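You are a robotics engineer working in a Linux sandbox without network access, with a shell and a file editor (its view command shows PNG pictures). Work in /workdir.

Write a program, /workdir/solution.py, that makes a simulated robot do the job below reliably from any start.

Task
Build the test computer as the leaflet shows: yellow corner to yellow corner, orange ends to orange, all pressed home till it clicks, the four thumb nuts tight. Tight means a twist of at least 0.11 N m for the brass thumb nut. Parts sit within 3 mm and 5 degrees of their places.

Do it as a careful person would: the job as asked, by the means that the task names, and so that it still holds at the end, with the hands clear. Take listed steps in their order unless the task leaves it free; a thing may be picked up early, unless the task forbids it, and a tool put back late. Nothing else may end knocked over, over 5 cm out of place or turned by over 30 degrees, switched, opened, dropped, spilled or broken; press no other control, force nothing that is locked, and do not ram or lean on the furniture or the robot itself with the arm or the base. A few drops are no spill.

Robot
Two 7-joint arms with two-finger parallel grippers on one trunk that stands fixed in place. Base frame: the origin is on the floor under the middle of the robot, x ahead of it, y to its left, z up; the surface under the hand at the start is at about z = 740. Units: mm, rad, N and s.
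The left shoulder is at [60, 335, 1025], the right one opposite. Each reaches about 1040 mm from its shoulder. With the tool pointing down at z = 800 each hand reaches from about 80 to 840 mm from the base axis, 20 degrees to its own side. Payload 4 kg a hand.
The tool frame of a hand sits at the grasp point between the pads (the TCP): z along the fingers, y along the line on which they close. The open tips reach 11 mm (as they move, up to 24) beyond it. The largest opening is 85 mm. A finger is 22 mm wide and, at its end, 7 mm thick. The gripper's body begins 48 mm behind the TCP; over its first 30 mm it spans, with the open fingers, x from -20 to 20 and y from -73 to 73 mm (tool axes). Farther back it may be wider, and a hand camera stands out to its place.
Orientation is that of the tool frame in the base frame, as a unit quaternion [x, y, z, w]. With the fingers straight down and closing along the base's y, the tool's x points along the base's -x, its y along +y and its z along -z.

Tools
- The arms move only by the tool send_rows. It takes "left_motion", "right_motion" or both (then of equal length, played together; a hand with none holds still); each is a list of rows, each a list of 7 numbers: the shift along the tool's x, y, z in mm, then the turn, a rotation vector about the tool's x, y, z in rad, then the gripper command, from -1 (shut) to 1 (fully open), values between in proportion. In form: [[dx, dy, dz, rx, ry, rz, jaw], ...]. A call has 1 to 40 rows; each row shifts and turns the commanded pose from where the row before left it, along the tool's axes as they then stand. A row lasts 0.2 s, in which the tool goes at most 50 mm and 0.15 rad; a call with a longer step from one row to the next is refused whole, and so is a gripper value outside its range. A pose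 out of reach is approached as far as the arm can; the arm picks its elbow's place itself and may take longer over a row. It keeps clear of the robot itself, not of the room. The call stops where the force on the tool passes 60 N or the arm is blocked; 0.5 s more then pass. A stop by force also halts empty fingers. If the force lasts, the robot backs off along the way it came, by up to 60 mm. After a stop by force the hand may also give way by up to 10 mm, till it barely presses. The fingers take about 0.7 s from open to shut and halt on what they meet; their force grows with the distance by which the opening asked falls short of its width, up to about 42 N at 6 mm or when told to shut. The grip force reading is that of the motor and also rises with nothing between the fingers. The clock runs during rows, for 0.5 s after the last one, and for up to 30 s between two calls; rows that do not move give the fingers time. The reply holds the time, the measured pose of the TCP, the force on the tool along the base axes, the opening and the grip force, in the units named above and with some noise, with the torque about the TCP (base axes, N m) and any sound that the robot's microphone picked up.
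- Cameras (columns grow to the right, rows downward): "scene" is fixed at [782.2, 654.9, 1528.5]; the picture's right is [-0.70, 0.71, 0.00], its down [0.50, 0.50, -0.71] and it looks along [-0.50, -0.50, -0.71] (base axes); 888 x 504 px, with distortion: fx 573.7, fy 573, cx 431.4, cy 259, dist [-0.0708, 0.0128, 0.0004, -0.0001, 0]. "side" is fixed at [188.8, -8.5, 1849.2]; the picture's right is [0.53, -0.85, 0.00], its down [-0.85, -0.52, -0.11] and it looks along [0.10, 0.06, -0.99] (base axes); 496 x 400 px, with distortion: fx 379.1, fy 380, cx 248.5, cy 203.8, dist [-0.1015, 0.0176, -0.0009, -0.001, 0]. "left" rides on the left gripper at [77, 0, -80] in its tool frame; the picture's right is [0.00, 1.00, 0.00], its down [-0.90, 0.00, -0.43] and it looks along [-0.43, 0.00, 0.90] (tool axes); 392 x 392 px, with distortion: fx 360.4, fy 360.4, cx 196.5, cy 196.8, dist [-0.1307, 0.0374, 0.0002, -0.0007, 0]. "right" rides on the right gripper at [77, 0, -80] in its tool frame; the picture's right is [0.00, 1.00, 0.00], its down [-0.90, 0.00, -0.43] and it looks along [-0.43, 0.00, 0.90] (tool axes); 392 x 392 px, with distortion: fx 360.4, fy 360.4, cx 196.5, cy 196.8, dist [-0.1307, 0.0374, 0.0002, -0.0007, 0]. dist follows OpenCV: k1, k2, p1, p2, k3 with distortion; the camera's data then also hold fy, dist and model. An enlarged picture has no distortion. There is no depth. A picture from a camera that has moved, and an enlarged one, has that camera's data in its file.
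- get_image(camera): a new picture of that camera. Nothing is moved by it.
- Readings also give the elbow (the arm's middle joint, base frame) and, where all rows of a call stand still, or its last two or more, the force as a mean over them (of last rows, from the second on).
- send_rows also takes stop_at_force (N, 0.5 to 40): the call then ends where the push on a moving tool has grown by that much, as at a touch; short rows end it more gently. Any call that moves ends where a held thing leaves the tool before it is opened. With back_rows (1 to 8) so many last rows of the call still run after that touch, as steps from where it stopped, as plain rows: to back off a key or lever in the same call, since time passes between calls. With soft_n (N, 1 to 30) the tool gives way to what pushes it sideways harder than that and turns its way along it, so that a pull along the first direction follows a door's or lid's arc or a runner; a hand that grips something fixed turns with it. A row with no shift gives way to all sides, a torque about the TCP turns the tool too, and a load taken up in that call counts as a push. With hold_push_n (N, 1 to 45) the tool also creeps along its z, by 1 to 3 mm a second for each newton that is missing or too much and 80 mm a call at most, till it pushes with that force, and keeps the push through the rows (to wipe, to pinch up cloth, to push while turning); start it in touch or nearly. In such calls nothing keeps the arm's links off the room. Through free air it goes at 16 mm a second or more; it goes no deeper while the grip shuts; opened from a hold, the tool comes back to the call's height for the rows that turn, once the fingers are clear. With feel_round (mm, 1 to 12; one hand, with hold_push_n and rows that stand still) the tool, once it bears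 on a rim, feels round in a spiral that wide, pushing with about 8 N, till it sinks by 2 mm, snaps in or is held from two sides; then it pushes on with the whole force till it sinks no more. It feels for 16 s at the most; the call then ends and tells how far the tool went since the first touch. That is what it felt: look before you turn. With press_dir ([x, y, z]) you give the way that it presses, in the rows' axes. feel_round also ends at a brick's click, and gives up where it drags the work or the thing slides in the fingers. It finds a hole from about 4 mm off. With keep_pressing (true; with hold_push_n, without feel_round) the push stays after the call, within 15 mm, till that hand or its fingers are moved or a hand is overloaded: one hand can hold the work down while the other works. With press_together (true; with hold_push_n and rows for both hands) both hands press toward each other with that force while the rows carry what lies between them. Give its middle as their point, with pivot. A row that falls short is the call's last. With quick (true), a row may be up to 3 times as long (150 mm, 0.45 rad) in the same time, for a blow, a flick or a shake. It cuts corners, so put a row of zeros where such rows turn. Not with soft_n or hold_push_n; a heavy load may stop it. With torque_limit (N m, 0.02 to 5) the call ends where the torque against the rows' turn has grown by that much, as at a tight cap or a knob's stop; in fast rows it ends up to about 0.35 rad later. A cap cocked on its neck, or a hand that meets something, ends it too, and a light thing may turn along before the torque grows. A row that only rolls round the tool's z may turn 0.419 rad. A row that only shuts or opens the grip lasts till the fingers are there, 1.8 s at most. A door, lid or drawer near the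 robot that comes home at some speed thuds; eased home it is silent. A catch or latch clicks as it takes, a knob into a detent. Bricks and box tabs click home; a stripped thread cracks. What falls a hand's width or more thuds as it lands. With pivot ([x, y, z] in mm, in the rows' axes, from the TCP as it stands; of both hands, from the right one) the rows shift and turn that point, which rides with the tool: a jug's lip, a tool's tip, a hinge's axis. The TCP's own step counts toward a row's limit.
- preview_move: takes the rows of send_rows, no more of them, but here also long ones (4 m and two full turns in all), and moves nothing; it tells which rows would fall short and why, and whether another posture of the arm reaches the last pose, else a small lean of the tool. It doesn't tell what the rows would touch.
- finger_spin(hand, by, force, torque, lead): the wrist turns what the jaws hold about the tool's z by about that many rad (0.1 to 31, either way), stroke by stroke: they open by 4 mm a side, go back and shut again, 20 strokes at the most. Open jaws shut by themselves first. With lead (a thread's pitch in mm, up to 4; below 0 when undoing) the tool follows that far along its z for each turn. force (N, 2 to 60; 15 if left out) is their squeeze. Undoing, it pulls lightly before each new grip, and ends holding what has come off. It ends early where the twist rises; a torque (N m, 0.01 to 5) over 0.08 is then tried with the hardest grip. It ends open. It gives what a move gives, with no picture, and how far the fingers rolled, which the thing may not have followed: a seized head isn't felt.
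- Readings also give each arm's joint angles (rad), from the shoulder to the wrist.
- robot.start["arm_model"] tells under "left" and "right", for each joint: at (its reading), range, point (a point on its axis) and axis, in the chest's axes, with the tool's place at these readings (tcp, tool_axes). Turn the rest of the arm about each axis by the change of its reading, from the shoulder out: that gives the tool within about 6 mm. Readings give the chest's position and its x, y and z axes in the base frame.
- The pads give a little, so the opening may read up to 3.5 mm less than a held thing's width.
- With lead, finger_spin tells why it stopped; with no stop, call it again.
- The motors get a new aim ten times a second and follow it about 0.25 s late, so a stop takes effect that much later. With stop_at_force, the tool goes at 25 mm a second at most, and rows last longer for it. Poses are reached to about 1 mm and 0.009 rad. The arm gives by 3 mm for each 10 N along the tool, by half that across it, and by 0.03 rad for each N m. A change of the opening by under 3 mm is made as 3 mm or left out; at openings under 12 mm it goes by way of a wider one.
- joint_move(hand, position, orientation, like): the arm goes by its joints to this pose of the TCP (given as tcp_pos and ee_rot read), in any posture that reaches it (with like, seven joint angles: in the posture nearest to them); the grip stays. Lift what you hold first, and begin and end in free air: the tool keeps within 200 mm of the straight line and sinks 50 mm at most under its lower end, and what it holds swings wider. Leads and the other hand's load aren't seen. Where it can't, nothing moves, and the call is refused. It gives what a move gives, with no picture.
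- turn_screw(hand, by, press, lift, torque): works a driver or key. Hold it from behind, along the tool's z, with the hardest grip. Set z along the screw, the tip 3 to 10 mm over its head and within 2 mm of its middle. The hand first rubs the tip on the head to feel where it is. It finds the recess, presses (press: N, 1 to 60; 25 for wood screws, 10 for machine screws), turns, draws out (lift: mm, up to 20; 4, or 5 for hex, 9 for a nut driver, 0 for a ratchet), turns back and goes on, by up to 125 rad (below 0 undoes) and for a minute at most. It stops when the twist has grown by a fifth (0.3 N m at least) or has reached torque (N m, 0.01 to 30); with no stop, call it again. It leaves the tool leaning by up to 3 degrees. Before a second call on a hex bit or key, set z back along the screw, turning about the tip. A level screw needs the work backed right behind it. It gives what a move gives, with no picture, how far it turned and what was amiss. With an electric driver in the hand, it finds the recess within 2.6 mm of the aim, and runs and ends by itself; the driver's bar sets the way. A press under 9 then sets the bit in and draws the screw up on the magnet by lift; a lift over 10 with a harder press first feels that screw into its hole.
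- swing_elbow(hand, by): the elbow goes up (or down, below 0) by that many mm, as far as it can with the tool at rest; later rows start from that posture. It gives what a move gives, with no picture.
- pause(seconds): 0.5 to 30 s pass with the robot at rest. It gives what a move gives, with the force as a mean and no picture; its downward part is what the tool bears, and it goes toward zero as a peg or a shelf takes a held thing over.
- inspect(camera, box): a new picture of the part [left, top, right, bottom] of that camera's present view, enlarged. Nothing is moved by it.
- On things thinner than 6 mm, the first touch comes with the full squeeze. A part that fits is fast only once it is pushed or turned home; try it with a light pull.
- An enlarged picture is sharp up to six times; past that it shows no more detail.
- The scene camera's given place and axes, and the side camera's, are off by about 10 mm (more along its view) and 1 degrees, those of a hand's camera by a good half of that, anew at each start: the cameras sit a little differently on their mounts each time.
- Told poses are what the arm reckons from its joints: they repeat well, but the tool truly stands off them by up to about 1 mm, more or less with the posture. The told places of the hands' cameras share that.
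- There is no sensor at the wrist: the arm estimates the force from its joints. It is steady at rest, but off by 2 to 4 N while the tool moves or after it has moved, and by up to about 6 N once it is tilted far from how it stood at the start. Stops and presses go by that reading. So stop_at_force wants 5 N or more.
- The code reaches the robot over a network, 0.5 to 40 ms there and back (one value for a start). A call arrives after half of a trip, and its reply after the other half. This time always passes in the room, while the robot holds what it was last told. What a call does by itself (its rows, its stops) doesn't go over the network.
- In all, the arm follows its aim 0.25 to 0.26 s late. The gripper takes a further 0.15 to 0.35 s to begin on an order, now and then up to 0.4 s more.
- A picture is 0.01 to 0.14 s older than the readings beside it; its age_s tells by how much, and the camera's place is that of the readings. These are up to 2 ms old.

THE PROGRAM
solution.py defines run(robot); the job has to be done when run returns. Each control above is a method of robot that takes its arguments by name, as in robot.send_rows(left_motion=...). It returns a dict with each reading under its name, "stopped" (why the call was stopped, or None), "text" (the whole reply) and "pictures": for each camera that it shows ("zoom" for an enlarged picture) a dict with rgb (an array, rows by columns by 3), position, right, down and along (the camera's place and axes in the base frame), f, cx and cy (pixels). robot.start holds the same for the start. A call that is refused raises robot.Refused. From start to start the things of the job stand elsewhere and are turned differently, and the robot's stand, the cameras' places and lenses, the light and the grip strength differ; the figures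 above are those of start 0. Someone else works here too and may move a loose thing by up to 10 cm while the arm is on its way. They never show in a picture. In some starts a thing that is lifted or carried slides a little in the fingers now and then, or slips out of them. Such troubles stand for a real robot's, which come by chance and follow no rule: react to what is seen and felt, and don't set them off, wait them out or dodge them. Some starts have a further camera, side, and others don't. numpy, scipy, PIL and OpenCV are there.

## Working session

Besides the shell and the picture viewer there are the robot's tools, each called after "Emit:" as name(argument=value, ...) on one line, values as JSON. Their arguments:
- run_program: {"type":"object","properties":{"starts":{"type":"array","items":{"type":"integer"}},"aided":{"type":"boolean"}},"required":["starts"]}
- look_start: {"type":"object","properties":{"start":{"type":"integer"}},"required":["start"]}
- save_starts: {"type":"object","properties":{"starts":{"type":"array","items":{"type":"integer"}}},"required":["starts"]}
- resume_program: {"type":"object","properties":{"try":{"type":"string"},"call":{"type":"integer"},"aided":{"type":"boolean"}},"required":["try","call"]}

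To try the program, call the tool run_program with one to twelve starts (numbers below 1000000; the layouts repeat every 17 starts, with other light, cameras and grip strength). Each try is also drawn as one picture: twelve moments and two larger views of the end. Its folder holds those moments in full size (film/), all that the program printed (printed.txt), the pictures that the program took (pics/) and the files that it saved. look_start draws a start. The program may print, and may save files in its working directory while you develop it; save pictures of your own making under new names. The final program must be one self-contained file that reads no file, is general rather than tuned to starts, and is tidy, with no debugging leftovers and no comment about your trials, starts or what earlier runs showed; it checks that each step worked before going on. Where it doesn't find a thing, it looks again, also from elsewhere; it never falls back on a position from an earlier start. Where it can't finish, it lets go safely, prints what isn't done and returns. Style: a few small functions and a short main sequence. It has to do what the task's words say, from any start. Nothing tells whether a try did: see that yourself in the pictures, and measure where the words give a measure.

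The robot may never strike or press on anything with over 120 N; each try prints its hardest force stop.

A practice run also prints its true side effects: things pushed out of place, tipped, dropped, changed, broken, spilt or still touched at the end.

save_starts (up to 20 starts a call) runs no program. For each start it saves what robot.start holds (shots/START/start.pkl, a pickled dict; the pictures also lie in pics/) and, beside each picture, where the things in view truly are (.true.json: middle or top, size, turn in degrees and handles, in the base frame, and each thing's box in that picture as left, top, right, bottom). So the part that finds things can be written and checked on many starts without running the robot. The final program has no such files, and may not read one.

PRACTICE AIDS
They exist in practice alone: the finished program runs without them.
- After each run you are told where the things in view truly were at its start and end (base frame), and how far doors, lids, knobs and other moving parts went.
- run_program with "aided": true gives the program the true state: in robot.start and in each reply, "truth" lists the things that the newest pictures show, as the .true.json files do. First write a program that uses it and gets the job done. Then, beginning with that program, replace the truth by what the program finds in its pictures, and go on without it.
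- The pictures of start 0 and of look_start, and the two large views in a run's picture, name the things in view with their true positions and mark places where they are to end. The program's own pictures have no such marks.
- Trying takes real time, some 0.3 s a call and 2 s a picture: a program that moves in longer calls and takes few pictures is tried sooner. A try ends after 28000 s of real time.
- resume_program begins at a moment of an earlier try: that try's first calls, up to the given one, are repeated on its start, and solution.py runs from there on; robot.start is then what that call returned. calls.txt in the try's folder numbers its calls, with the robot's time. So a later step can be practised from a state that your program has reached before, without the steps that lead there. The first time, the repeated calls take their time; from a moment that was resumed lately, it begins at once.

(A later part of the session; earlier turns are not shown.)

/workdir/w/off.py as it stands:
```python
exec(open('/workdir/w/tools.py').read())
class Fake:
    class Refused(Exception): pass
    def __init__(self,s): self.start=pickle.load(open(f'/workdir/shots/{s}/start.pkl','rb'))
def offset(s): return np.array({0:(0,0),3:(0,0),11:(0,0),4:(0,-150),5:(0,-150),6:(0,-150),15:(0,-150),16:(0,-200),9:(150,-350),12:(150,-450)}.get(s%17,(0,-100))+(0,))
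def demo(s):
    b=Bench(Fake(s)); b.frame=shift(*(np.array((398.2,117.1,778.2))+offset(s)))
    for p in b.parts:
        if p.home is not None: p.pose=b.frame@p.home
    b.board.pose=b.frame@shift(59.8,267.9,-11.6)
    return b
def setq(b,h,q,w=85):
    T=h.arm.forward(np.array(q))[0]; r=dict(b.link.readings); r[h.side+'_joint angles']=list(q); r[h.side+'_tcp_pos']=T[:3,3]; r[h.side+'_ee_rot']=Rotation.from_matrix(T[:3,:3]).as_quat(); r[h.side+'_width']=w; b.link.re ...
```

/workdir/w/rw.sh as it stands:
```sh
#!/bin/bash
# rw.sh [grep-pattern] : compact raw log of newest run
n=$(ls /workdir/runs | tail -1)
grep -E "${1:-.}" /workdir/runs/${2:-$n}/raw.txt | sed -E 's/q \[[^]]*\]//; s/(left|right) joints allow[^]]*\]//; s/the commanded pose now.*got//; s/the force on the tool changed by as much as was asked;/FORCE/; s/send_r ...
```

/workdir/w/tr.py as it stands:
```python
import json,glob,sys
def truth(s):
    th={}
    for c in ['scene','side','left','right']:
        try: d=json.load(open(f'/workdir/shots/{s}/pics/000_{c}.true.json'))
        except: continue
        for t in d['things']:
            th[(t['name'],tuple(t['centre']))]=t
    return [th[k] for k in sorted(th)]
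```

```bash
cd /workdir; grep -E ' P |CHECKPOINT|TROUBLE|heard|feel|STOPPED' runs/027_start37/log.txt | cut -c1-170 | head -150
```

```text
[294 377 c57] CHECKPOINT before 0 mainboard call 294 MB 242
[315 408 c58]     feel place 7 True short by [ 0.1 -0.4  8.3] F [-1.   0.8 -2.9]
[325 422 c59] CHECKPOINT before 7 wireless module call 325 MB 242
[341 456 c65]     feel set_down 7 False short by [ 0.9 -0.1  2. ] F [ 0.  -0.1  5.4]
[474 634 c82]   TROUBLE fetch the wireless module was not found
[616 818 c101]   TROUBLE fetch the wireless module was not found
[757 1001 c118]   TROUBLE fetch the wireless module was not found
[926 1218 c141]    P x -2.4 at [-2.2 -0.3  5.5] F [-1.8  1.6  9.5] M [-41. -13.  -2.] 0
[931 1222 c141]    P x +2.4 at [3.1 0.1 5.8] F [-1.   0.7  9.5] M [  1.  13. -10.] 0
[936 1227 c141]    P x -1.6 at [-0.7  0.3  5.1] F [ 0.4 -0.4  4.5] M [-11. -19.  16.] 0
[941 1232 c141]    P x +1.6 at [ 2.1 -0.1  5.6] F [-2.9 -0.8 10.5] M [ 13. -20.  19.] 0
[946 1237 c141]    P x -0.8 at [-0.3 -0.2  4.6] F [-1.5  0.4  7.6] M [ -5. -15. -14.] 0
[951 1242 c141]    P x +0.8 at [ 0.3 -0.5  4.8] F [-3.1  0.8  7.9] M [ -8. -12.  20.] 0
[956 1247 c141]    P y -2.4 at [-1.1 -2.3  5.4] F [-1.5  1.3  9.6] M [-32.  -6.   1.] 0
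[961 1252 c141]    P y +2.4 at [0.2 2.2 5.7] F [-1.7  0.6 11.6] M [ 29. -11.  -5.] 0
[966 1256 c141]    P y -1.6 at [ 0.1 -2.1  5.5] F [-1.6  1.9 10.8] M [-25.  -3.  -8.] 0
[971 1261 c141]    P y +1.6 at [0.3 1.  5.1] F [-2.1  2.4  5.3] M [-21. -27.  17.] 0
[976 1266 c141]    P y -0.8 at [-0.4 -0.9  5.4] F [-1.4  0.8  7.7] M [-16.  19. -15.] 0
[981 1271 c141]    P y +0.8 at [0.2 0.3 3.8] F [-2.1  1.5  9.3] M [-22.  -5.   8.] 0
[986 1276 c141]    P y +0.0 at [ 0.1 -0.2  4. ] F [-3.7  1.1  9.8] M [  1. -22.  19.] 0
[987 1277 c141]    P push 12 at [-0.1  0.2  3.2] F [-2.4  1.2  8.6] M [-8. -2. 22.] 0
[988 1278 c141]     heard snap
[988 1278 c141]    P push 16 at [ 0.   0.1 -0.2] F [-1.3  1.7  9.1] M [-15.  -3.  -1.] 1
[992 1283 c141] CHECKPOINT before 8 security module call 992 MB 242
[1018 1322 c142]    P x -2.4 at [-2.8 -0.7  6.5] F [-3.1  1.5  8.9] M [ -3.  13. -10.] 0
[1023 1326 c142]    P x +2.4 at [ 3.  -0.2  6.2] F [-2.2 -0.   9.9] M [12.  7.  5.] 0
[1028 1331 c142]    P x -1.6 at [-0.5 -1.   5.5] F [-1.7  0.1  8. ] M [ 9. 22.  3.] 0
[1033 1336 c142]    P x +1.6 at [ 0.6 -0.2  5.1] F [-4.7  1.2  7.5] M [-16.   2.  14.] 0
[1038 1341 c142]    P x -0.8 at [-1.5  0.2  6.4] F [-2.2  2.3  7.7] M [-20.   9.  -7.] 0
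[1043 1346 c142]    P x +0.8 at [ 0.1 -0.3  5.2] F [-2.3  1.   6.4] M [ -0.  -4. -22.] 0
[1048 1350 c142]    P y -2.4 at [ 0.5 -1.6  6.2] F [-4.3  1.2  9.9] M [ -8. -13. -16.] 0
[1053 1355 c142]    P y +2.4 at [-0.1  1.3  6.8] F [-3.7  1.2 10.6] M [16.  3. -8.] 0
[1058 1360 c142]    P y -1.6 at [-0.1 -1.2  5.9] F [-1.9  2.3  9.5] M [ -0.  13. -15.] 0
[1063 1365 c143]    P y +1.6 at [-0.2  2.4  6.6] F [-1.5  2.6  9.4] M [-33.  42.  10.] 0
[1068 1370 c143]    P y -0.8 at [ 0.1 -1.3  5.5] F [-3.6  1.   7.3] M [  5. -24. -13.] 0
[1073 1375 c143]    P y +0.8 at [0.5 0.5 5.6] F [-4.   0.9  8. ] M [-14. -15. -16.] 0
[1078 1380 c143]    P y +0.0 at [0.4 0.  4.8] F [-1.1  1.1  7.5] M [-13.  -3. -11.] 0
[1079 1381 c143]    P push 12 at [ 0.5 -0.3  3.1] F [-1.2  1.6 11.3] M [-6.  2.  0.] 0
[1080 1382 c143]     heard snap
[1080 1382 c143]    P push 16 at [ 0.4 -0.1 -0.1] F [-3.1  1.8 14.5] M [-4. -8.  4.] 1
[1084 1387 c143] CHECKPOINT before 9 beeper module call 1084 MB 242
[1102 1425 c147]     feel set_down 7 False short by [ 0.7 -0.  -0. ] F [-1.5  0.6  2.4]
[1157 1498 c152]    P x -2.4 at [-2.6  0.3  6.7] F [-1.7  0.8  9.6] M [-8. -3. -3.] 0
[1162 1502 c152]    P x +2.4 at [ 3.  -0.4  6.6] F [-1.6 -0.4  9.8] M [ 15.  -5. -14.] 0
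[1167 1507 c152]    P x -1.6 at [-0.  -0.4  4.9] F [1.  0.3 8.4] M [-12.   6. -18.] 0
[1172 1512 c152]    P x +1.6 at [ 1.1 -0.3  4.9] F [-2.   0.1  6.8] M [ -3.  -3. -10.] 0
[1177 1517 c152]    P x -0.8 at [-1.2  0.7  6.2] F [0.7 0.1 9.2] M [ 11.  24. -16.] 0
[1182 1522 c152]    P x +0.8 at [0.7 0.  5.4] F [-2.  -1.   7.8] M [ 1.  1. -4.] 0
[1187 1526 c152]    P y -2.4 at [-0.  -3.1  6.1] F [-2.   0.6  9.6] M [ -8.  -3. -13.] 0
[1192 1532 c152]    P y +2.4 at [-0.6  1.9  5.9] F [ 0.1 -0.4 10.5] M [-12.   9.   3.] 0
[1197 1536 c152]    P y -1.6 at [ 0.4 -1.4  4.6] F [-1.   2.1  9.7] M [-14.  10.  -7.] 0
[1202 1541 c152]    P y +1.6 at [-0.2  1.7  6.1] F [-1.1  1.8  9.6] M [-10.   6. -15.] 0
[1207 1546 c152]    P y -0.8 at [ 0.4 -1.5  4.5] F [-2.4  1.7  7.6] M [-14.   6.   3.] 0
[1212 1551 c152]    P y +0.8 at [-0.   1.7  5.8] F [-0.4  1.1  9.9] M [-11.   1. -25.] 0
[1217 1556 c152]    P y +0.0 at [-0.2 -0.5  5.1] F [-0.8 -1.3  6.9] M [ 0. 10. -6.] 0
[1218 1557 c152]    P push 12 at [-0.1 -1.   4.3] F [ 0.4 -0.9 12.7] M [-9. 13.  1.] 0
[1219 1558 c152]    P push 16 at [-0.1 -1.   4.3] F [ 0.5 -0.8 15. ] M [-13.  14.  -1.] 0
[1220 1559 c152]    P push 20 at [-0.1 -1.   4. ] F [ 0.3 -0.6 19.1] M [-29.  12.  -1.] 0
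[1221 1560 c152]     heard snap
[1221 1560 c152]    P push 24 at [-0.6 -0.5 -1.8] F [ 1.2  0.9 17.7] M [-29.  19. -21.] 1
[1225 1565 c152] CHECKPOINT before 10 boot stick call 1225 MB 268
[1250 1598 c154]    P x -2.4 at [-1.8 -0.3 10.3] F [-1.5 -1.1  8.3] M [-10. -19.  11.] 0
[1255 1603 c154]    P x +2.4 at [ 3.1  0.2 10.1] F [-2.4 -1.8 10.3] M [-10. -34.   3.] 0
[1260 1608 c154]    P x -1.6 at [-4.5  1.  10.4] F [-1.9 -3.4  9.3] M [ 10. -14.  -0.] 0
[1265 1612 c154]    P x +1.6 at [1.3 0.4 7.1] F [-1.1 -1.   6.8] M [-20.  -7.   2.] 0
[1270 1617 c154]    P x -0.8 at [0.1 0.6 6.3] F [ 1.1 -0.7  6.7] M [ 4. -5. 12.] 0
[1275 1622 c154]    P x +0.8 at [0.7 0.8 6.1] F [-0.2  0.3  6. ] M [-19.  -2.  19.] 0
[1280 1627 c154]    P y -2.4 at [ 0.3 -1.9  9.9] F [-1.7 -2.8  9.1] M [-16.  -8.   9.] 0
[1285 1632 c154]    P y +2.4 at [ 0.7  2.9 10.2] F [-0.3 -1.4  9.6] M [-19.   4.   3.] 0
[1290 1637 c154]    P y -1.6 at [ 0.7 -0.7  7.2] F [-1.3  1.   5.5] M [-18. -20.   8.] 0
[1295 1642 c154]    P y +1.6 at [-0.2  1.8 10.2] F [-1.9 -4.2 10.3] M [-1. -3.  9.] 0
[1300 1646 c154]    P y -0.8 at [ 0.7 -1.8 10. ] F [-2.2 -2.8 11.4] M [-26.   0.   3.] 0
[1305 1651 c154]    P y +0.8 at [0.3 0.5 6. ] F [-2.7 -1.9  7.3] M [  8. -19.  15.] 0
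[1310 1656 c154]    P y +0.0 at [0.2 0.7 5.7] F [-1.4 -1.6  7.4] M [-12.   1.  14.] 0
[1311 1657 c154]    P push 12 at [0.3 0.6 4.7] F [-1.3 -1.9 11. ] M [-12.  -7.  16.] 0
[1312 1658 c154]     heard snap
[1312 1658 c154]    P push 16 at [0.  0.7 0.7] F [-1.6 -2.3 11.3] M [-22. -10.  16.] 1
[1316 1664 c154] CHECKPOINT before 11 memory module call 1316 MB 268
[1340 1698 c155]    P x -2.4 at [-2.3 -0.3  5.5] F [-0.3 -0.7  5.3] M [-18.  27. -21.] 0
[1345 1703 c155]    P x +2.4 at [ 2.5 -0.1  5.5] F [-3.   0.9  9.1] M [ -4.   5. -16.] 0
[1350 1708 c155]    P x -1.6 at [-1.1 -0.6  4.9] F [-1.2  1.4  9.3] M [-10.  19.   2.] 0
[1355 1713 c155]    P x +1.6 at [1.7 0.  6. ] F [-0.9  1.7  6.1] M [-0. -1. -1.] 0
[1360 1718 c155]    P x -0.8 at [-0.5 -0.6  5.5] F [-2.7  1.8  6.5] M [-27. -26.  -4.] 0
[1365 1723 c155]    P x +0.8 at [ 1.1 -0.3  5.5] F [-3.5  0.7  7.6] M [  2. -18. -12.] 0
[1370 1728 c155]    P y -2.4 at [ 0.4 -2.8  6.2] F [-0.1  1.4  4.6] M [-22.   2.  -5.] 0
[1373 1731 c155]    P y +2.4 at [-0.   2.5  4.6] F [-0.1  0.6  1.8] M [-14.   8.  -2.] 0
[1378 1736 c155]    P y -1.6 at [ 0.2 -2.2  6.1] F [-1.  -0.5  5.2] M [  6.  13. -10.] 0
[1383 1740 c155]    P y +1.6 at [0.5 0.9 6.2] F [-1.4 -0.4  6.1] M [-16. -13.   3.] 0
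[1387 1744 c155]    P y -0.8 at [ 0.8 -1.5  6.5] F [-2.9  1.4  8. ] M [-5.  6.  2.] 0
[1392 1749 c155]    P y +0.8 at [1.  0.7 5.4] F [-4.4 -0.8  7.6] M [ -0. -55. -10.] 0
[1397 1754 c155]    P y +0.0 at [0.7 0.2 5.6] F [-3.8  1.6  8.3] M [ -6. -22.  -8.] 0
[1398 1755 c155]    P push 12 at [0.8 0.1 5.3] F [-4.4  1.9 11.7] M [ -3. -21.  -7.] 0
[1399 1756 c155]    P push 16 at [ 0.6 -0.1  4.7] F [-5.2  1.8 14.9] M [  4. -27. -12.] 0
[1400 1757 c155]    P push 20 at [ 0.6 -0.3  3.3] F [-4.7  1.8 18.6] M [ 5.  2. -6.] 0
[1401 1758 c155]     heard snap
[1401 1758 c155]    P push 24 at [ 0.7 -0.4  0.6] F [-5.   1.9 18.5] M [  6.  -6. -14.] 1
[1405 1764 c155] CHECKPOINT before 15 video card call 1405 MB 268
[1430 1794 c156]    P x -2.4 at [-2.3  0.4  9.7] F [-1.  -0.5  5.7] M [-34. -14.  10.] 0
[1435 1801 c156]    P x +2.4 at [ 2.2 -1.   7.3] F [-4.1 -0.9  4. ] M [-32. -19.   7.] 0
[1440 1806 c156]    P x -1.6 at [-0.9 -0.2  9.2] F [-0.1 -2.1  6.2] M [-20.   7.  23.] 0
[1445 1810 c156]    P x +1.6 at [ 1.7 -0.3  8.4] F [-0.9 -2.7  7.4] M [-27.  -9.   7.] 0
[1450 1815 c156]    P x -0.8 at [ 1.2 -0.7  8.1] F [ 0.1 -1.8  5.3] M [-18. -21.  -1.] 0
[1455 1820 c156]    P x +0.8 at [ 0.7 -0.5  7.9] F [-1.4 -2.2  6.4] M [-22.  18.  12.] 0
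[1460 1825 c156]    P y -2.4 at [ 0.8 -2.   7.2] F [-0.2  0.3  4. ] M [  0. -13.  18.] 0
[1465 1831 c156]    P y +2.4 at [0.8 2.7 9.6] F [-2.7 -2.6  7.2] M [-4. -1. 12.] 0
[1470 1836 c156]    P y -1.6 at [-0.5 -0.6  9. ] F [-0.8 -3.1  9.1] M [30.  8. 11.] 0
[1475 1841 c156]    P y +1.6 at [1.4 1.8 9.5] F [-0.7 -0.5  6.6] M [-17. -20.  10.] 0
[1480 1846 c156]    P y -0.8 at [ 1.  -1.3  7.4] F [-0.2 -3.6  6.5] M [12. 12. 21.] 0
[1485 1850 c156]    P y +0.8 at [ 0.9 -0.3  8.7] F [-1.4 -3.3  6.5] M [-16. -14.  15.] 0
[1490 1855 c156]    P y +0.0 at [0.9 0.7 9.7] F [-1.  -1.2  6.9] M [-16.   0.  13.] 0
[1491 1856 c156]    P push 12 at [0.9 0.7 9.7] F [-1.6 -2.1  9.9] M [-20.   5.  13.] 0
[1492 1858 c156]    P push 16 at [0.9 0.7 9.7] F [-2.7 -3.1 14.3] M [-26.  10.  12.] 0
[1493 1859 c156]    P push 20 at [1.  0.8 9.6] F [-3.8 -4.3 18.9] M [-32.  15.   9.] 0
[1494 1860 c156]    P push 24 at [1.1 0.8 9.6] F [-4.6 -5.3 22. ] M [-30.  18.   7.] 0
[1495 1861 c156]    P push 28 at [1.3 0.9 9.5] F [-5.8 -6.6 26.4] M [-29.  24.   4.] 0
[1496 1862 c156]    P push 32 at [1.2 1.1 9.3] F [-7.  -7.9 30.9] M [-28.  29.   1.] 0
[1506 1883 c156]     feel press 30 True short by [ 9.   0.6 20.3] F [-3.8  1.1  5. ]
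[1510 1891 c156]     feel press 40 False short by [ 8.  -0.9 17. ] F [ 0.1  2.9 29.1]
[1511 1892 c156]   TROUBLE press the video card did not click
[1613 2064 c198]    P x -2.4 at [-4.4 -0.5 16.9] F [ 0.3 -0.7  7.5] M [  4. -11. -26.] 0
[1618 2069 c198]    P x +2.4 at [ 2.7  2.  15.4] F [ 2.2 -1.7  6. ] M [-1. 25.  1.] 0
[1623 2074 c198]    P x -1.6 at [-9.5 -1.8  2.7] F [ 0.6 -0.3  6.5] M [-1. -8. -5.] 0
[1628 2079 c198]    P x +1.6 at [ 1.6 -0.2  3.1] F [-1.8  0.4  2.4] M [-22. -16.  -4.] 0
[1633 2084 c198]    P x -0.8 at [-0.7 -0.3  4.4] F [-2.5 -0.6  0.8] M [ 11. -15.   5.] 0
[1638 2089 c198]    P x +0.8 at [0.9 0.5 3.2] F [ 0.4 -0.5  1.3] M [-1. 25. -5.] 0
[1643 2094 c198]    P y -2.4 at [ 0.2 -2.1  4. ] F [-1.5  1.   0.6] M [-15. -10. -12.] 0
[1648 2099 c198]    P y +2.4 at [0.2 2.1 5.8] F [-1.7 -0.8 -0.8] M [ 12.   7. -19.] 0
[1652 2103 c198]    P y -1.6 at [ 0.1 -1.8  5.4] F [-2.8  0.3 -0.9] M [ -9. -21. -11.] 0
[1657 2108 c198]    P y +1.6 at [0.4 1.3 2.7] F [-1.6 -0.5  4.8] M [  7. -21. -11.] 0
[1662 2113 c198]    P y -0.8 at [ 1.  -0.9  2.8] F [-1.9 -1.1  4.3] M [ 25.  -9. -21.] 0
[1666 2117 c198]    P y +0.8 at [0.3 0.7 6.2] F [-1.6  0.7  1.8] M [-18.  -5. -14.] 0
[1671 2122 c198]    P y +0.0 at [-0.  -0.2  6.7] F [-3.9  0.4  1.7] M [ -6. -41.  -1.] 0
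[1672 2123 c198]    P push 12 at [ 0.2 -0.2  2.4] F [-4.  -0.7  7.6] M [ 28. -36.  -9.] 0
[1673 2124 c198]    P push 16 at [ 0.6 -0.4  1.9] F [-5.1  0.4 15.1] M [ 31. -16. -14.] 0
[1674 2126 c198]    P push 20 at [ 0.8 -0.4  1.9] F [-5.9  1.1 18.8] M [ 28.  -8. -15.] 0
[1675 2127 c198]    P push 24 at [ 0.8 -0.4  1.8] F [-7.2  1.9 22.5] M [ 25.  -7. -16.] 0
[1676 2128 c198]    P push 28 at [ 0.9 -0.4  1.8] F [-8.   2.4 26.4] M [ 24.  -3. -20.] 0
[1677 2129 c198]    P push 32 at [ 0.9 -0.4  1.6] F [-9.  3. 30.] M [ 23.  -1. -23.] 0
[1686 2142 c198]     feel press 30 True short by [ 3.3 -1.  25.6] F [-2.2  0.5  1.9]
[1690 2150 c198]     feel press 40 True short by [ 4.9 -0.4 30.6] F [-1.9  2.8  4.1]
[1691 2151 c198]   TROUBLE press the video card did not click
[1786 2328 c243]    P x -2.4 at [-2.2 -1.  16.1] F [-3.2 -4.2  8.6] M [-2. 12. -8.] 0
[1791 2333 c243]    P x +2.4 at [ 1.1  1.1 14. ] F [-1.2 -0.8  9. ] M [-26.  33.  -2.] 0
[1796 2338 c243]    P x -1.6 at [-2.4  0.9 14.7] F [-3.7  1.7  9.5] M [-4.  6.  3.] 0
[1801 2342 c243]    P x +1.6 at [ 0.7  0.1 14.1] F [-4.2 -1.5  8.9] M [-26. -24.  -3.] 0
[1806 2347 c243]    P x -0.8 at [-1.1  0.5 13.8] F [-4.1 -0.4  8.7] M [ -2. -15. -10.] 0
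[1811 2352 c243]    P x +0.8 at [-0.7  0.3 14.2] F [-2.2 -1.4  9. ] M [ -1.  14. -11.] 0
[1816 2357 c243]    P y -2.4 at [-1.1 -1.7 13. ] F [-3.3  3.4  7.8] M [-11. -13.  -5.] 0
[1821 2362 c243]    P y +2.4 at [ 0.2  3.7 14.4] F [-3.5 -5.8  9. ] M [-6.  9.  0.] 0
[1826 2367 c243]    P y -1.6 at [ 0.1 -1.1 11.1] F [-3.5  3.7  6.3] M [-16. -19. -23.] 0
```

```bash
cd /workdir; sed -n '/before 7/,$p' runs/027_start34/log.txt | cut -c1-230 | head -20
```

```text
[254 324 c40] CHECKPOINT before 7 wireless module call 254 MB 249
[258 331 c40]   watch
[258 331 c47]   plan wireless module [-133.7 -104.3  -22.5] tilt 89 DETOUR slant 40 left cost 18.4 w 33 open 47/47 slant at goal 50
[260 341 c47]   TROUBLE travel the other arm is in the way
[263 344 c47]   watch
[276 361 c50]   recognise wireless module gold 116 [-140.  -97.] 3 views 0.64 L 1 [-134.  -104.5  -22.3] tilt 90 mid [249.   21.7 754.7]
[276 361 c57]   plan wireless module [-134.  -104.5  -22.3] tilt 90 DETOUR slant 40 left cost 18.2 w 33 open 47/47 slant at goal 50
[277 372 c57]   TROUBLE travel the other arm is in the way
[281 378 c57]   watch
[295 398 c60]   recognise wireless module gold 97 [-140. -109.] 3 views 0.68 L 1 [-133.7 -104.7  -22.3] tilt 89 mid [249.3  21.5 754.7]
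[295 398 c67]   plan wireless module [-133.7 -104.7  -22.3] tilt 89 ready slant 49 right cost 26.3 w 30 open 44/44 slant at goal 40
[296 409 c67]   TROUBLE travel the other arm is in the way
[299 413 c67]   watch
[313 432 c69]   recognise wireless module gold 87 [-140. -109.] 3 views 0.68 L 1 [-133.7 -104.7  -22.1] tilt 89 mid [249.3  21.5 754.9]
[313 432 c69]   plan wireless module [-133.7 -104.7  -22.1] tilt 89 ready slant 49 right cost 25.6 w 30 open 44/44 slant at goal 40
[314 436 c69]   TROUBLE travel the other arm is in the way
[317 441 c70]   watch
[331 460 c72]   recognise wireless module gold 93 [-140. -109.] 3 views 0.68 L 1 [-133.6 -104.8  -22.2] tilt 90 mid [249.4  21.4 754.8]
[331 460 c80]   plan wireless module [-133.6 -104.8  -22.2] tilt 90 ready slant 50 right cost 26.2 w 30 open 44/44 slant at goal 40
[332 471 c80]   TROUBLE travel the other arm is in the way
```

```bash
cd /workdir; W=200 w/rw.sh '^\[(25[5-9]|26[0-3]|27[67]|29[56]) ' 027_start34; grep -E '^\[(25[5-9]|26[0-3]|27[67]|29[56]) ' runs/027_start34/raw.txt | grep -o 'q \[[^]]*\]'; cat w/t27.py w/st.py w/pl.py; sed -n '/before 15/,$p' runs/027_start37/log.txt | head -8 | cut -c1-200;  sed -n '/before 7/,$p' runs/027_start37/log.txt | head -50 | cut -c1-200
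```

```text
[255 327.4] l 13  [365.9, 457.9, 1095.3] F [0.7, -1.9, 0.8] M [0.27, 0.06, -0.09] w 84.8 0.1  
[256 329.9] r 9  [534.3, -217.3, 1061.6] F [1.4, -3.0, 1.5] M [0.5, 0.1, -0.02] w 85.2 0.1  
[257 330.7] r 1  [534.2, -217.7, 1061.8] F [1.5, -3.1, 1.6] M [0.52, 0.12, -0.02] w 85.2 0.1  
[259 338.9] l 1  [366.4, 457.9, 1095.1] F [-0.2, -1.0, 1.3] M [0.06, -0.14, -0.05] w 48.0 0.0  
[260 341.3] r 9  [367.2, -458.3, 1096.1] F [1.1, -1.0, 2.0] M [0.21, 0.23, -0.22] w 85.2 0.0  
[261 343.7] r 9  [534.9, -216.7, 1062.4] F [1.0, -0.6, 0.6] M [0.18, 0.23, -0.18] w 85.2 0.1  
[262 344.5] r 1  [534.9, -216.6, 1062.4] F [1.0, -0.3, 0.7] M [0.14, 0.24, -0.19] w 85.2 0.1  
[277 371.8] l 1  [339.1, 14.6, 929.7] F [-0.1, 0.3, -0.2] M [-0.02, -0.01, -0.08] w 48.0 0.0  
[296 408.6] r 1  [340.1, 15.4, 929.1] F [3.1, -0.6, 1.5] M [0.22, 0.45, -0.16] w 43.6 0.0  
q [-0.084, 0.037, 0.335, 1.665, -0.016, 1.438, -0.002]
q [0.354, 0.449, 0.113, 1.232, 0.04, 1.489, -1.827]
q [0.354, 0.447, 0.113, 1.232, 0.04, 1.487, -1.827]
q [-0.084, 0.038, 0.335, 1.663, -0.016, 1.438, -0.002]
q [-0.04, 0.037, 0.372, 1.662, -0.009, 1.438, -1.815]
q [0.346, 0.45, 0.105, 1.227, 0.038, 1.492, -1.827]
q [0.346, 0.449, 0.105, 1.227, 0.038, 1.492, -1.829]
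q [0.696, 0.471, -0.093, 1.655, -0.082, 1.136, -0.742]
q [0.586, 0.543, -0.332, 1.571, 0.038, 1.162, -0.895]
exec(open('/workdir/w/st.py').read())
def explain(b,h,T):
    start,load,q=h.tool(),h.load(),h.read('joint angles'); qT=h.arm.solve(T)
    print('  q',q,'->',qT,'z',start[2,3],T[2,3],'ends',worst(b,h,start,q,load),worst(b,h,T,qT,load))
    for level in min(start[2,3],T[2,3])+np.arange(0,360,40):
        A,B=(h.arm.raised(P,max(level-P[2,3],0)) for P in (start,T))
        qa,qb=q if level<=start[2,3] else h.arm.solve(A),h.arm.solve(B)
        if qa is None or qb is None: print('  %.0f'%level,'IK',qa is None,qb is None); continue
        f=lambda w:'%.1f %s %s'%w
        print('  %.0f'%level,'up',f(min(worst(b,h,P,qa,load) for P in line(start,A))),'| across',f(min(worst(b,h,P,a,load) for P,a in h.arm.sweep(A,qa,B,qb))),'| down',f(min(worst(b,h,P,qb,load) for P in line(B,T))))
def lastpose(run,name,call):
    return [m['T'] for m in meta(rundir(run))[1] if 'label' in m and 'recognise_'+name in m['label'] and int(m['label'].split('_')[0])<=call][-1]
if __name__=='__main__':
  b=state('026_start67',293); p=b.parts[2]; p.pose=lastpose('026_start67','NUT',293)
  m=Planner(b,p).plan()[0][0]; print(sm(m)); explain(b,m.hand,p.pose@m.place@shift(z=-50))
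  for run,k,c0,c1,name in (('026_start31',7,1019,1030,'WIRELESS'),('026_start35',13,876,886,None)):
    b=state(run,c0); p=b.parts[k]
    if name: p.pose=lastpose(run,name,c0)
    m=Planner(b,p).plan()[0][0]; print(sm(m)); T0=p.pose
    b2=state(run,c1); h=b2.hands[m.hand.side=='right']; p=b2.parts[k]; p.pose=None; h.part,h.held=p,inv(m.place)
    explain(b2,h,shift(z=25)@m.goal@m.place)
# state of a run at a call: bench with the parts from the checkpoint before, arms from raw.txt
exec(open('/workdir/w/pl.py').read())
import gzip
def state(run,call):
    d=rundir(run); s=int(d.split('start')[-1].split('_')[0])%17; b=demo(s)
    fs=[f for f in glob.glob(d+'/state_*.pkl') if int(f.split('_')[-2])<=call]
    st=pickle.load(gzip.open(max(fs,key=lambda f:int(f.split('_')[-2])),'rb'))
    b.frame=st['frame']; b.leaflet=globals()[st['leaflet'][0]],st['leaflet'][1]
    for p,x in zip(b.parts,st['parts']): vars(p).update(x)
    for h,x in zip(b.hands,st['hands']): vars(h).update(x)
    last={}
    for l in open(d+'/raw.txt'):
        m=re.match(r'\[(\d+) [\d.]+\] \w+ ([lr]) .* w ([\d.]+) [-\d.]+ q (\[[^]]*\])',l)
        if m and int(m[1])<=call: last[m[2]]=(eval(m[4]),float(m[3]))
    for h in b.hands:
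        if h.side[0] in last: setq(b,h,*last[h.side[0]])
    return b
def worst(b,h,P,q,load):
    out=[(gaps(s.at(P@pl),o.at(T))[0]-6*(s is WRIST),sname(o),sname(s)) for s,pl in load for o,T in b.things()]
    out+=[(gaps(h.arm.limbs(q),o.at(T))[0]-10,sname(o),'limbs') for o,T in b.things()[1:]]
    out+=[(room(h,P,b.other(h).boxes(),load,q,0),'other arm','')]
    return min(out)
# offline planner test on recognised poses
exec(open('/workdir/w/off.py').read())
sys.path.insert(0,'/workdir/w')
from tr import truth
rec={}
for f in sorted(glob.glob('/workdir/w/rec_*.pkl'))+glob.glob('/workdir/w/new_*.pkl'): rec.update(pickle.load(open(f,'rb')))
def sm(m): return '%s c%.0f w%.0f o%.0f/%.0f g%.0f'%(m.hand.side[0],m.cost,m.grip.width,m.opening,m.release,slant(m.goal@m.place))
def stock(s):
    c='/workdir/w/stock_%d.pkl'%s
    if os.path.exists(c): return pickle.load(open(c,'rb'))
    for d in sorted(glob.glob('/workdir/runs/*_start*'),reverse=True):
        if int(d.split('start')[-1].split('_')[0])%17==s and os.path.exists(d+'/meta.pkl'):
            for m in meta(d)[1]:
                if 'stock' in m and all(p is not None for p in m['stock']):
                    pickle.dump(m,open(c,'wb')); return m
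def setup(s):
    b=demo(s); m=stock(s)
    if m:
        b.frame=m['frame']; b.leaflet=globals()[m['leaflet'][0]],m['leaflet'][1]
        for p,T in zip(b.parts,m['stock']): p.pose=T
        return b
    nuts=[T for (a,n),T in rec.items() if a==s and n.startswith('nut')]
    tn=[t for t in truth(s) if t['name'].startswith('brass')]
    for k,t in zip((1,2,3,16),tn):
        c=[T for T in nuts if np.linalg.norm(carry(T,NUT.middle)-t['centre'])<5]
        b.parts[k].pose=c[0] if c else shift(*t['centre'])@turn('x',t['tilt'])@shift(*-NUT.middle)
    for k,n in ((6,'sink'),(7,'wireless'),(9,'beeper'),(13,'cooler'),(14,'fan'),(15,'card')):
        if (s,n) in rec and s!=3 or k<10: b.parts[k].pose=rec.get((s,n),b.parts[k].pose)
    L={0:(244,13,5.8),1:(235,-55,2),2:(220,-100,1.5),3:(227,-115,2.5),4:(226,16,0),5:(226,107,-2.7),8:(231,27,4),12:(228,75,2.9),15:(233,30,4.6),16:(243,-97,5.6)}
    if s in L: b.leaflet=LEAFLET_STAND,shift(*L[s][:2],TABLE)@turn('z',L[s][2])@turn('y',-52)
    return b
def sname(solid): return next((k for k, v in globals().items() if v is solid and k.isupper()), '?')
def why(b,part,pose,grips=None,top=8,limit=81):
    things=b.things(part); out=[]; P_=Planner(b,part)
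    for i,g in enumerate(part.grips):
        T=pose@g.pose
        if slant(T)>limit or not len(g.shifts[0]): continue
        mv=g.shifts[0]@T[:3,:3].T
        G=[(gaps(s.at(T),o.at(P),mv)-6*(s is WRIST),sname(o) if o is not FLOORING else 'floor',sname(s)) for s,_ in bare(g.width,min(g.width+5,85)) for o,P in things]
        A=np.array([x[0] for x in G]); k=A.min(0).argmax(); j=A[:,k].argmin()
        ik=''.join(h.side[0] for h in b.hands if h.arm.solve(T) is not None)
        rk=''.join(h.side[0] for h in b.hands if posture(h,T,P_.obstacles) is not None)
        out.append((-A[j,k]+50*(not ik),'   grip %d w%.0f slant %.0f gap %.1f %s ik %s reach %s cost %.1f'%(i,g.width,slant(T),A[j,k],G[j][1:],ik,rk,(P_.access(pose,g)[0]+g.shifts[1]).min())))
    for _,l in sorted(out)[:top]: print(l)
    print('   (%d grips, %d upright enough)'%(len(part.grips),len(out)))
[1405 1764 c155] CHECKPOINT before 15 video card call 1405 MB 268
[1411 1772 c155]   watch
[1411 1772 c155]   plan video card [ 147.7 -274.2  -27. ] tilt 1 ready slant 1 right cost 3.0 w 17 open 31/31 slant at goal 0
[1414 1776 c156]   refit grasp CARD moved [-0.8  0.1  0. ] [-0.5 -0.1 -0.2] score 0.65
[1419 1783 c156]   grasped video card width 17.6 of 17.1
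[1424 1789 c156]   refit check_hold CARD moved [ 0.4 -0.  -0. ] [0.2 0.4 0.4] score 0.53
[1425 1789 c156]   refit aim BOARD moved [-2.   1.4  0. ] [ 0.  0. -0.] score 0.6
[1430 1794 c156]    P x -2.4 at [-2.3  0.4  9.7] F [-1.  -0.5  5.7] M [-34. -14.  10.] 0
[325 422 c59] CHECKPOINT before 7 wireless module call 325 MB 242
[329 428 c60]   watch
[329 428 c64]   plan wireless module [-171.2 -332.7  -28.1] tilt 89 DETOUR slant 12 right cost 8.2 w 33 open 47/47 slant at goal 50
[332 438 c65]   refit grasp WIRELESS moved [-0.5  0.2 -0. ] [ 0.3  0.5 -0.1] score 0.69
[337 446 c65]   grasped wireless module width 33.7 of 33.4
[341 456 c65]     feel set_down 7 False short by [ 0.9 -0.1  2. ] F [ 0.  -0.1  5.4]
[341 456 c65]   release wireless module [-15.9 260.  -11.8] tilt 90 F [ 0.  -0.1  5.4] w 33.7
[365 489 c68]   recognise wireless module gold 218 [-54.  27.] 3 views 0.14 L 1 [-50.7  34.7   2.2] tilt 63 mid [344.8 137.4 787.5]
[404 535 c75]   recognise wireless module gold 271 [-53.  27.] 3 views 0.23 L 1 [-31.2  31.5  35.5] tilt 142 mid [374.6 141.4 800.1]
[425 567 c78]   recognise wireless module gold 38 [-29. -22.] 3 views 0.2 L 1 [-12.7 -14.1   6.3] tilt 58 mid [386.1  89.1 793. ]
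[454 605 c81]   recognise wireless module gold 175 [-52.  30.] 3 views 0.14 L 1 [-31.5  43.6  44.4] tilt 157 mid [365.9 167.4 806.8]
[474 634 c82]   TROUBLE fetch the wireless module was not found
[478 640 c82]   watch
[497 660 c85]   recognise wireless module gold 214 [-54.  27.] 3 views 0.16 L 1 [-51.1  34.9   2.3] tilt 64 mid [344.7 137.4 787.4]
[535 707 c92]   recognise wireless module gold 275 [-53.  27.] 3 views 0.22 L 1 [-31.   31.4  35.1] tilt 141 mid [374.8 141.4 799.8]
[555 738 c95]   recognise wireless module gold 86 [-24. -20.] 3 views 0.2 L 1 [-12.5 -14.2   5.6] tilt 75 mid [387.8  87.1 787.6]
[569 759 c98]   recognise wireless module gold 194 [-8. -7.] 3 views 0.17 L 1 [-2.6  1.8  5.6] tilt 75 mid [379.8 118.9 787.8]
[594 786 c101]   recognise wireless module gold 183 [-53.  29.] 3 views 0.16 L 1 [-24.9  43.3  44.8] tilt 157 mid [372.1 167.1 807.2]
[616 818 c101]   TROUBLE fetch the wireless module was not found
[620 824 c102]   watch
[639 845 c104]   recognise wireless module gold 212 [-54.  27.] 3 views 0.15 L 1 [-51.1  35.    2.6] tilt 64 mid [344.7 137.5 787.6]
[677 889 c107]   recognise wireless module gold 274 [-53.  27.] 3 views 0.19 L 1 [-29.9  32.   35.9] tilt 140 mid [376.1 141.9 800.8]
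[697 915 c110]   recognise wireless module gold 19 [-32. -22.] 3 views 0.13 L 0.6 [-11.5 -39.1  21.1] tilt 33 mid [386.8  87.4 812.7]
[711 938 c115]   recognise wireless module gold 163 [-7. -6.] 3 views 0.35 L 1 [-16.9 -17.3   1.9] tilt 60 mid [381.7  85.7 788.1]
[736 970 c118]   recognise wireless module gold 176 [-52.  30.] 3 views 0.16 L 1 [-26.1  43.9  44.1] tilt 156 mid [370.6 167.7 806.6]
[757 1001 c118]   TROUBLE fetch the wireless module was not found
[761 1007 c119]   watch
[780 1028 c121]   recognise wireless module gold 216 [-54.  27.] 3 views 0.16 L 1 [-50.8  32.4  -1.4] tilt 61 mid [345.1 135.2 784.3]
[818 1073 c124]   recognise wireless module gold 281 [-53.  27.] 3 views 0.2 L 1 [-30.8  32.3  35.5] tilt 141 mid [374.9 141.9 800.3]
[838 1099 c130]   recognise wireless module gold 83 [-24. -20.] 3 views 0.2 L 1 [-13.1 -15.4   7.6] tilt 75 mid [386.1  85.8 789.7]
[852 1124 c133]   recognise wireless module gold 127 [-6. -6.] 3 views 0.18 L 1 [ -2.3 -14.7   6.2] tilt 87 mid [379.8 104.8 784.7]
[876 1149 c136]   recognise wireless module gold 178 [-52.  29.] 3 views 0.13 L 0.6 [-25.4  42.4  51. ] tilt 150 mid [367.6 166.1 814.3]
[906 1187 c141]   recognise wireless module gold 40 [-11. 248.] 3 views 0.44 L 1 [-15.5 259.7 -13. ] tilt 89 mid [399.1 376.7 764.9]
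[906 1187 c141]   plan wireless module [-15.5 259.7 -13. ] tilt 89 ready slant 49 left cost 12.5 w 8 open 22/22 slant at goal 40
[909 1196 c141]   refit grasp WIRELESS moved [-0.3  0.   1.2] [ 0.7  0.3 -0. ] score 0.59
[914 1203 c141]   grasped wireless module width 9.2 of 8.3
[920 1212 c141]   refit check_hold WIRELESS moved [-0. -0.  0.] [-0.2  0.   0.1] score 0.46
[921 1212 c141]   refit aim BOARD moved [-0.9 -0.  -0. ] [ 0.  0. -0.] score 0.54
[926 1218 c141]    P x -2.4 at [-2.2 -0.3  5.5] F [-1.8  1.6  9.5] M [-41. -13.  -2.] 0
[931 1222 c141]    P x +2.4 at [3.1 0.1 5.8] F [-1.   0.7  9.5] M [  1.  13. -10.] 0
[936 1227 c141]    P x -1.6 at [-0.7  0.3  5.1] F [ 0.4 -0.4  4.5] M [-11. -19.  16.] 0
[941 1232 c141]    P x +1.6 at [ 2.1 -0.1  5.6] F [-2.9 -0.8 10.5] M [ 13. -20.  19.] 0
[946 1237 c141]    P x -0.8 at [-0.3 -0.2  4.6] F [-1.5  0.4  7.6] M [ -5. -15. -14.] 0
[951 1242 c141]    P x +0.8 at [ 0.3 -0.5  4.8] F [-3.1  0.8  7.9] M [ -8. -12.  20.] 0
[956 1247 c141]    P y -2.4 at [-1.1 -2.3  5.4] F [-1.5  1.3  9.6] M [-32.  -6.   1.] 0
[961 1252 c141]    P y +2.4 at [0.2 2.2 5.7] F [-1.7  0.6 11.6] M [ 29. -11.  -5.] 0
[966 1256 c141]    P y -1.6 at [ 0.1 -2.1  5.5] F [-1.6  1.9 10.8] M [-25.  -3.  -8.] 0
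[971 1261 c141]    P y +1.6 at [0.3 1.  5.1] F [-2.1  2.4  5.3] M [-21. -27.  17.] 0
[976 1266 c141]    P y -0.8 at [-0.4 -0.9  5.4] F [-1.4  0.8  7.7] M [-16.  19. -15.] 0
[981 1271 c141]    P y +0.8 at [0.2 0.3 3.8] F [-2.1  1.5  9.3] M [-22.  -5.   8.] 0
```

```bash
cd /workdir; cat w/sh.py | head -40; grep -h 'refit aim' runs/027_start37/log.txt | cut -c1-150; python3 w/sh.py '1425_aim|1424_check' 2 027_start37
```

```text
exec(open('/workdir/w/tools.py').read())
# sh.py regex cols [runglob]: montage of the drawn fits (env SC scale, PLAIN, GAIN)
ims=[];ks=[]
for d in (sorted(glob.glob('/workdir/runs/'+sys.argv[3])) if len(sys.argv)>3 else [rundir()]):
    V,D=meta(d);tag=d.split('start')[-1]
    if sys.argv[1][0]=='@':
        for c in eval(sys.argv[1][1:]):
            if c in V: ims.append(overlay(getview(d,V,c),[],1,float(os.environ.get('GAIN',1.2))));ks.append('%s %d'%(tag,c))
        continue
    for m in D:
        if 'label' in m and re.search(sys.argv[1],m['label']):
            for c in m['views']:
                ims.append(overlay(getview(d,V,c),[] if os.environ.get('PLAIN') else [(globals()[m['solid']],m['T'])],1,float(os.environ.get('GAIN',1.2))));ks.append('%s %s %.2f'%(tag,m['label'],m['score']))
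mont(ims,int(sys.argv[2]),names=ks,scale=float(os.environ.get('SC',1)));print(len(ks))
[921 1212 c141]   refit aim BOARD moved [-0.9 -0.  -0. ] [ 0.  0. -0.] score 0.54
[1013 1316 c142]   refit aim BOARD moved [-0.7  0.2  0. ] [ 0.  0. -0.] score 0.57
[1151 1488 c152]   refit aim BOARD moved [-1.   0.1  0.1] [-0.1  0.1  0. ] score 0.6
[1245 1593 c154]   refit aim BOARD moved [-1.3  0.8  0.1] [0.1 0.1 0.1] score 0.65
[1335 1694 c155]   refit aim BOARD moved [-0.8  1.   0.1] [ 0.   0.  -0.1] score 0.55
[1425 1789 c156]   refit aim BOARD moved [-2.   1.4  0. ] [ 0.  0. -0.] score 0.6
[1608 2059 c198]   refit aim BOARD moved [-0.  -0.3 -0. ] [-0.   0.   0.1] score 0.16
[1780 2319 c243]   refit aim BOARD moved [ 1.1 -0.  -0. ] [ 0. -0. -0.] score 0.17
2
```

View /workdir/w/a.png

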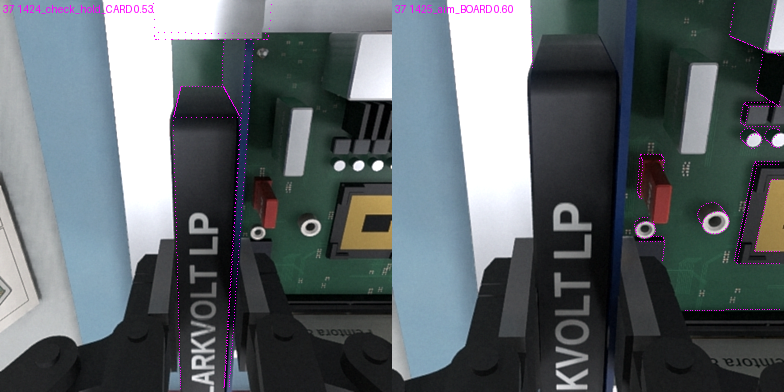

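```bash
cd /workdir; for s in 26 29 31 35; do echo == $s; grep -nE 'grasped|has left|left the|heard thud|STOPPED' runs/026_start$s/log.txt | grep -B2 -A1 -E 'has left|left the' | cut -c1-190; done; grep -l 'has left' runs/0*/log.txt | tr '\n' ' '
```

```text
== 26
43:[295 385 c46]   grasped thumb nut width 15.7 of 16.0
53:[323 423 c47]   grasped thumb nut width 15.7 of 16.0
54:[326 427 c48]     STOPPED send_rows stopped in row 5 (right hand): the held thing left the tool; the commanded pose is now the measured one
55:[326 427 c48]   TROUBLE send the thumb nut has left the fingers
60:[352 475 c54]   grasped thumb nut width 15.7 of 16.0
65:[365 490 c54]     STOPPED send_rows stopped in row 6 (right hand): the held thing left the tool; the commanded pose is now the measured one
66:[365 490 c54]   TROUBLE send the thumb nut has left the fingers
72:[406 550 c59]   grasped thumb nut width 16.0 of 16.0
82:[436 596 c60]   grasped thumb nut width 15.7 of 16.0
103:[496 681 c68]   grasped thumb nut width 15.7 of 16.0
104:[497 683 c68]   TROUBLE send the thumb nut has left the fingers
109:[523 731 c78]     STOPPED send_rows stopped in row 1 (left hand): the held thing left the tool; the commanded pose is now the measured one
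117:[560 793 c87]   grasped thumb nut width 15.1 of 16.0
123:[588 844 c93]     STOPPED send_rows stopped in row 1 (left hand): the held thing left the tool; the commanded pose is now the measured one
132:[676 974 c111]   grasped thumb nut width 15.7 of 16.0
--
160:[759 1099 c120]   grasped processor width 32.8 of 31.7
171:[791 1139 c122]   grasped socket frame width 56.9 of 56.8
180:[813 1169 c122]     STOPPED send_rows stopped in row 4 (right hand): the held thing left the tool; the commanded pose is now the measured one
185:[827 1194 c124]   grasped chipset heat sink width 25.9 of 26.0
--
206:[904 1322 c140]   grasped wireless module width 9.2 of 8.3
208:[909 1331 c140]     heard thud
209:[909 1331 c140]     STOPPED send_rows stopped in row 6 (left hand): the held thing left the tool; the commanded pose is now the measured one
210:[909 1331 c140]   TROUBLE send the wireless module has left the fingers
211:[910 1335 c140]     heard thud
== 29
71:[334 447 c38]   grasped processor width 32.9 of 31.7
82:[366 487 c40]   grasped socket frame width 57.0 of 56.8
93:[394 529 c41]     STOPPED send_rows stopped in row 4 (right hand): the held thing left the tool; the commanded pose is now the measured one
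98:[406 549 c42]   grasped chipset heat sink width 25.9 of 26.0
--
146:[595 903 c159]   grasped beeper module width 11.5 of 11.8
159:[627 958 c160]   grasped boot stick width 8.1 of 7.5
160:[630 963 c160]     STOPPED send_rows stopped in row 9 (right hand): the held thing left the tool; the commanded pose is now the measured one
161:[630 963 c160]   TROUBLE send the boot stick has left the fingers
166:[653 998 c168]   grasped boot stick width 8.1 of 7.5
== 31
60:[292 378 c43]   grasped thumb nut width 16.0 of 16.0
78:[337 434 c45]   grasped processor width 32.8 of 31.7
79:[340 438 c45]     STOPPED send_rows stopped in row 5 (right hand): the held thing left the tool; the commanded pose is now the measured one
80:[340 438 c45]   TROUBLE send the processor has left the fingers
104:[567 816 c144]   grasped processor width 40.2 of 40.0
--
187:[1072 1636 c320]   grasped wireless module width 33.1 of 33.4
196:[1104 1693 c331]   grasped wireless module width 33.5 of 33.4
197:[1106 1695 c331]     STOPPED send_rows stopped in row 3 (right hand): the held thing left the tool; the commanded pose is now the measured one
198:[1106 1695 c331]   TROUBLE send the wireless module has left the fingers
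203:[1129 1745 c344]   grasped wireless module width 30.0 of 29.7
--
242:[1266 2006 c370]   grasped beeper module width 23.8 of 23.5
249:[1306 2066 c376]   grasped beeper module width 11.7 of 11.8
253:[1320 2090 c376]     feel_round [491.9, 104.1, 816.6] [0.4, 2.9, 1.1] left joints allow a turn about the tool's z of: [5.236, -2.618] the left tool went since the first touch: [3.8, 1.9,
254:[1320 2090 c376]   TROUBLE send the beeper module has left the fingers
== 35
156:[608 968 c219]   grasped beeper module width 12.0 of 11.8
157:[611 975 c219]     heard thud
158:[611 975 c219]     STOPPED send_rows stopped in row 19 (left hand): the held thing left the tool; the commanded pose is now the measured one
159:[611 975 c219]   TROUBLE send the beeper module has left the fingers
168:[676 1109 c360]   grasped beeper module width 5.2 of 5.1
--
213:[800 1347 c367]   grasped memory module width 6.5 of 6.0
214:[803 1353 c367]     heard thud
215:[803 1353 c367]     STOPPED send_rows stopped in row 14 (right hand): the held thing left the tool; the commanded pose is now the measured one
216:[803 1353 c367]   TROUBLE send the memory module has left the fingers
221:[826 1392 c377]   grasped memory module width 6.5 of 6.0
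--
269:[982 1674 c413]   grasped cooler fan width 80.1 of 79.6
281:[1010 1731 c418]   grasped video card width 68.1 of 66.5
282:[1012 1734 c418]     STOPPED send_rows stopped in row 3 (right hand): the held thing left the tool; the commanded pose is now the measured one
283:[1013 1739 c418]   TROUBLE send the video card has left the fingers
288:[1036 1786 c427]   grasped video card width 68.1 of 66.5
runs/025_start27/log.txt runs/026_start26/log.txt runs/026_start28/log.txt runs/026_start29/log.txt runs/026_start31/log.txt runs/026_start35/log.txt 
```

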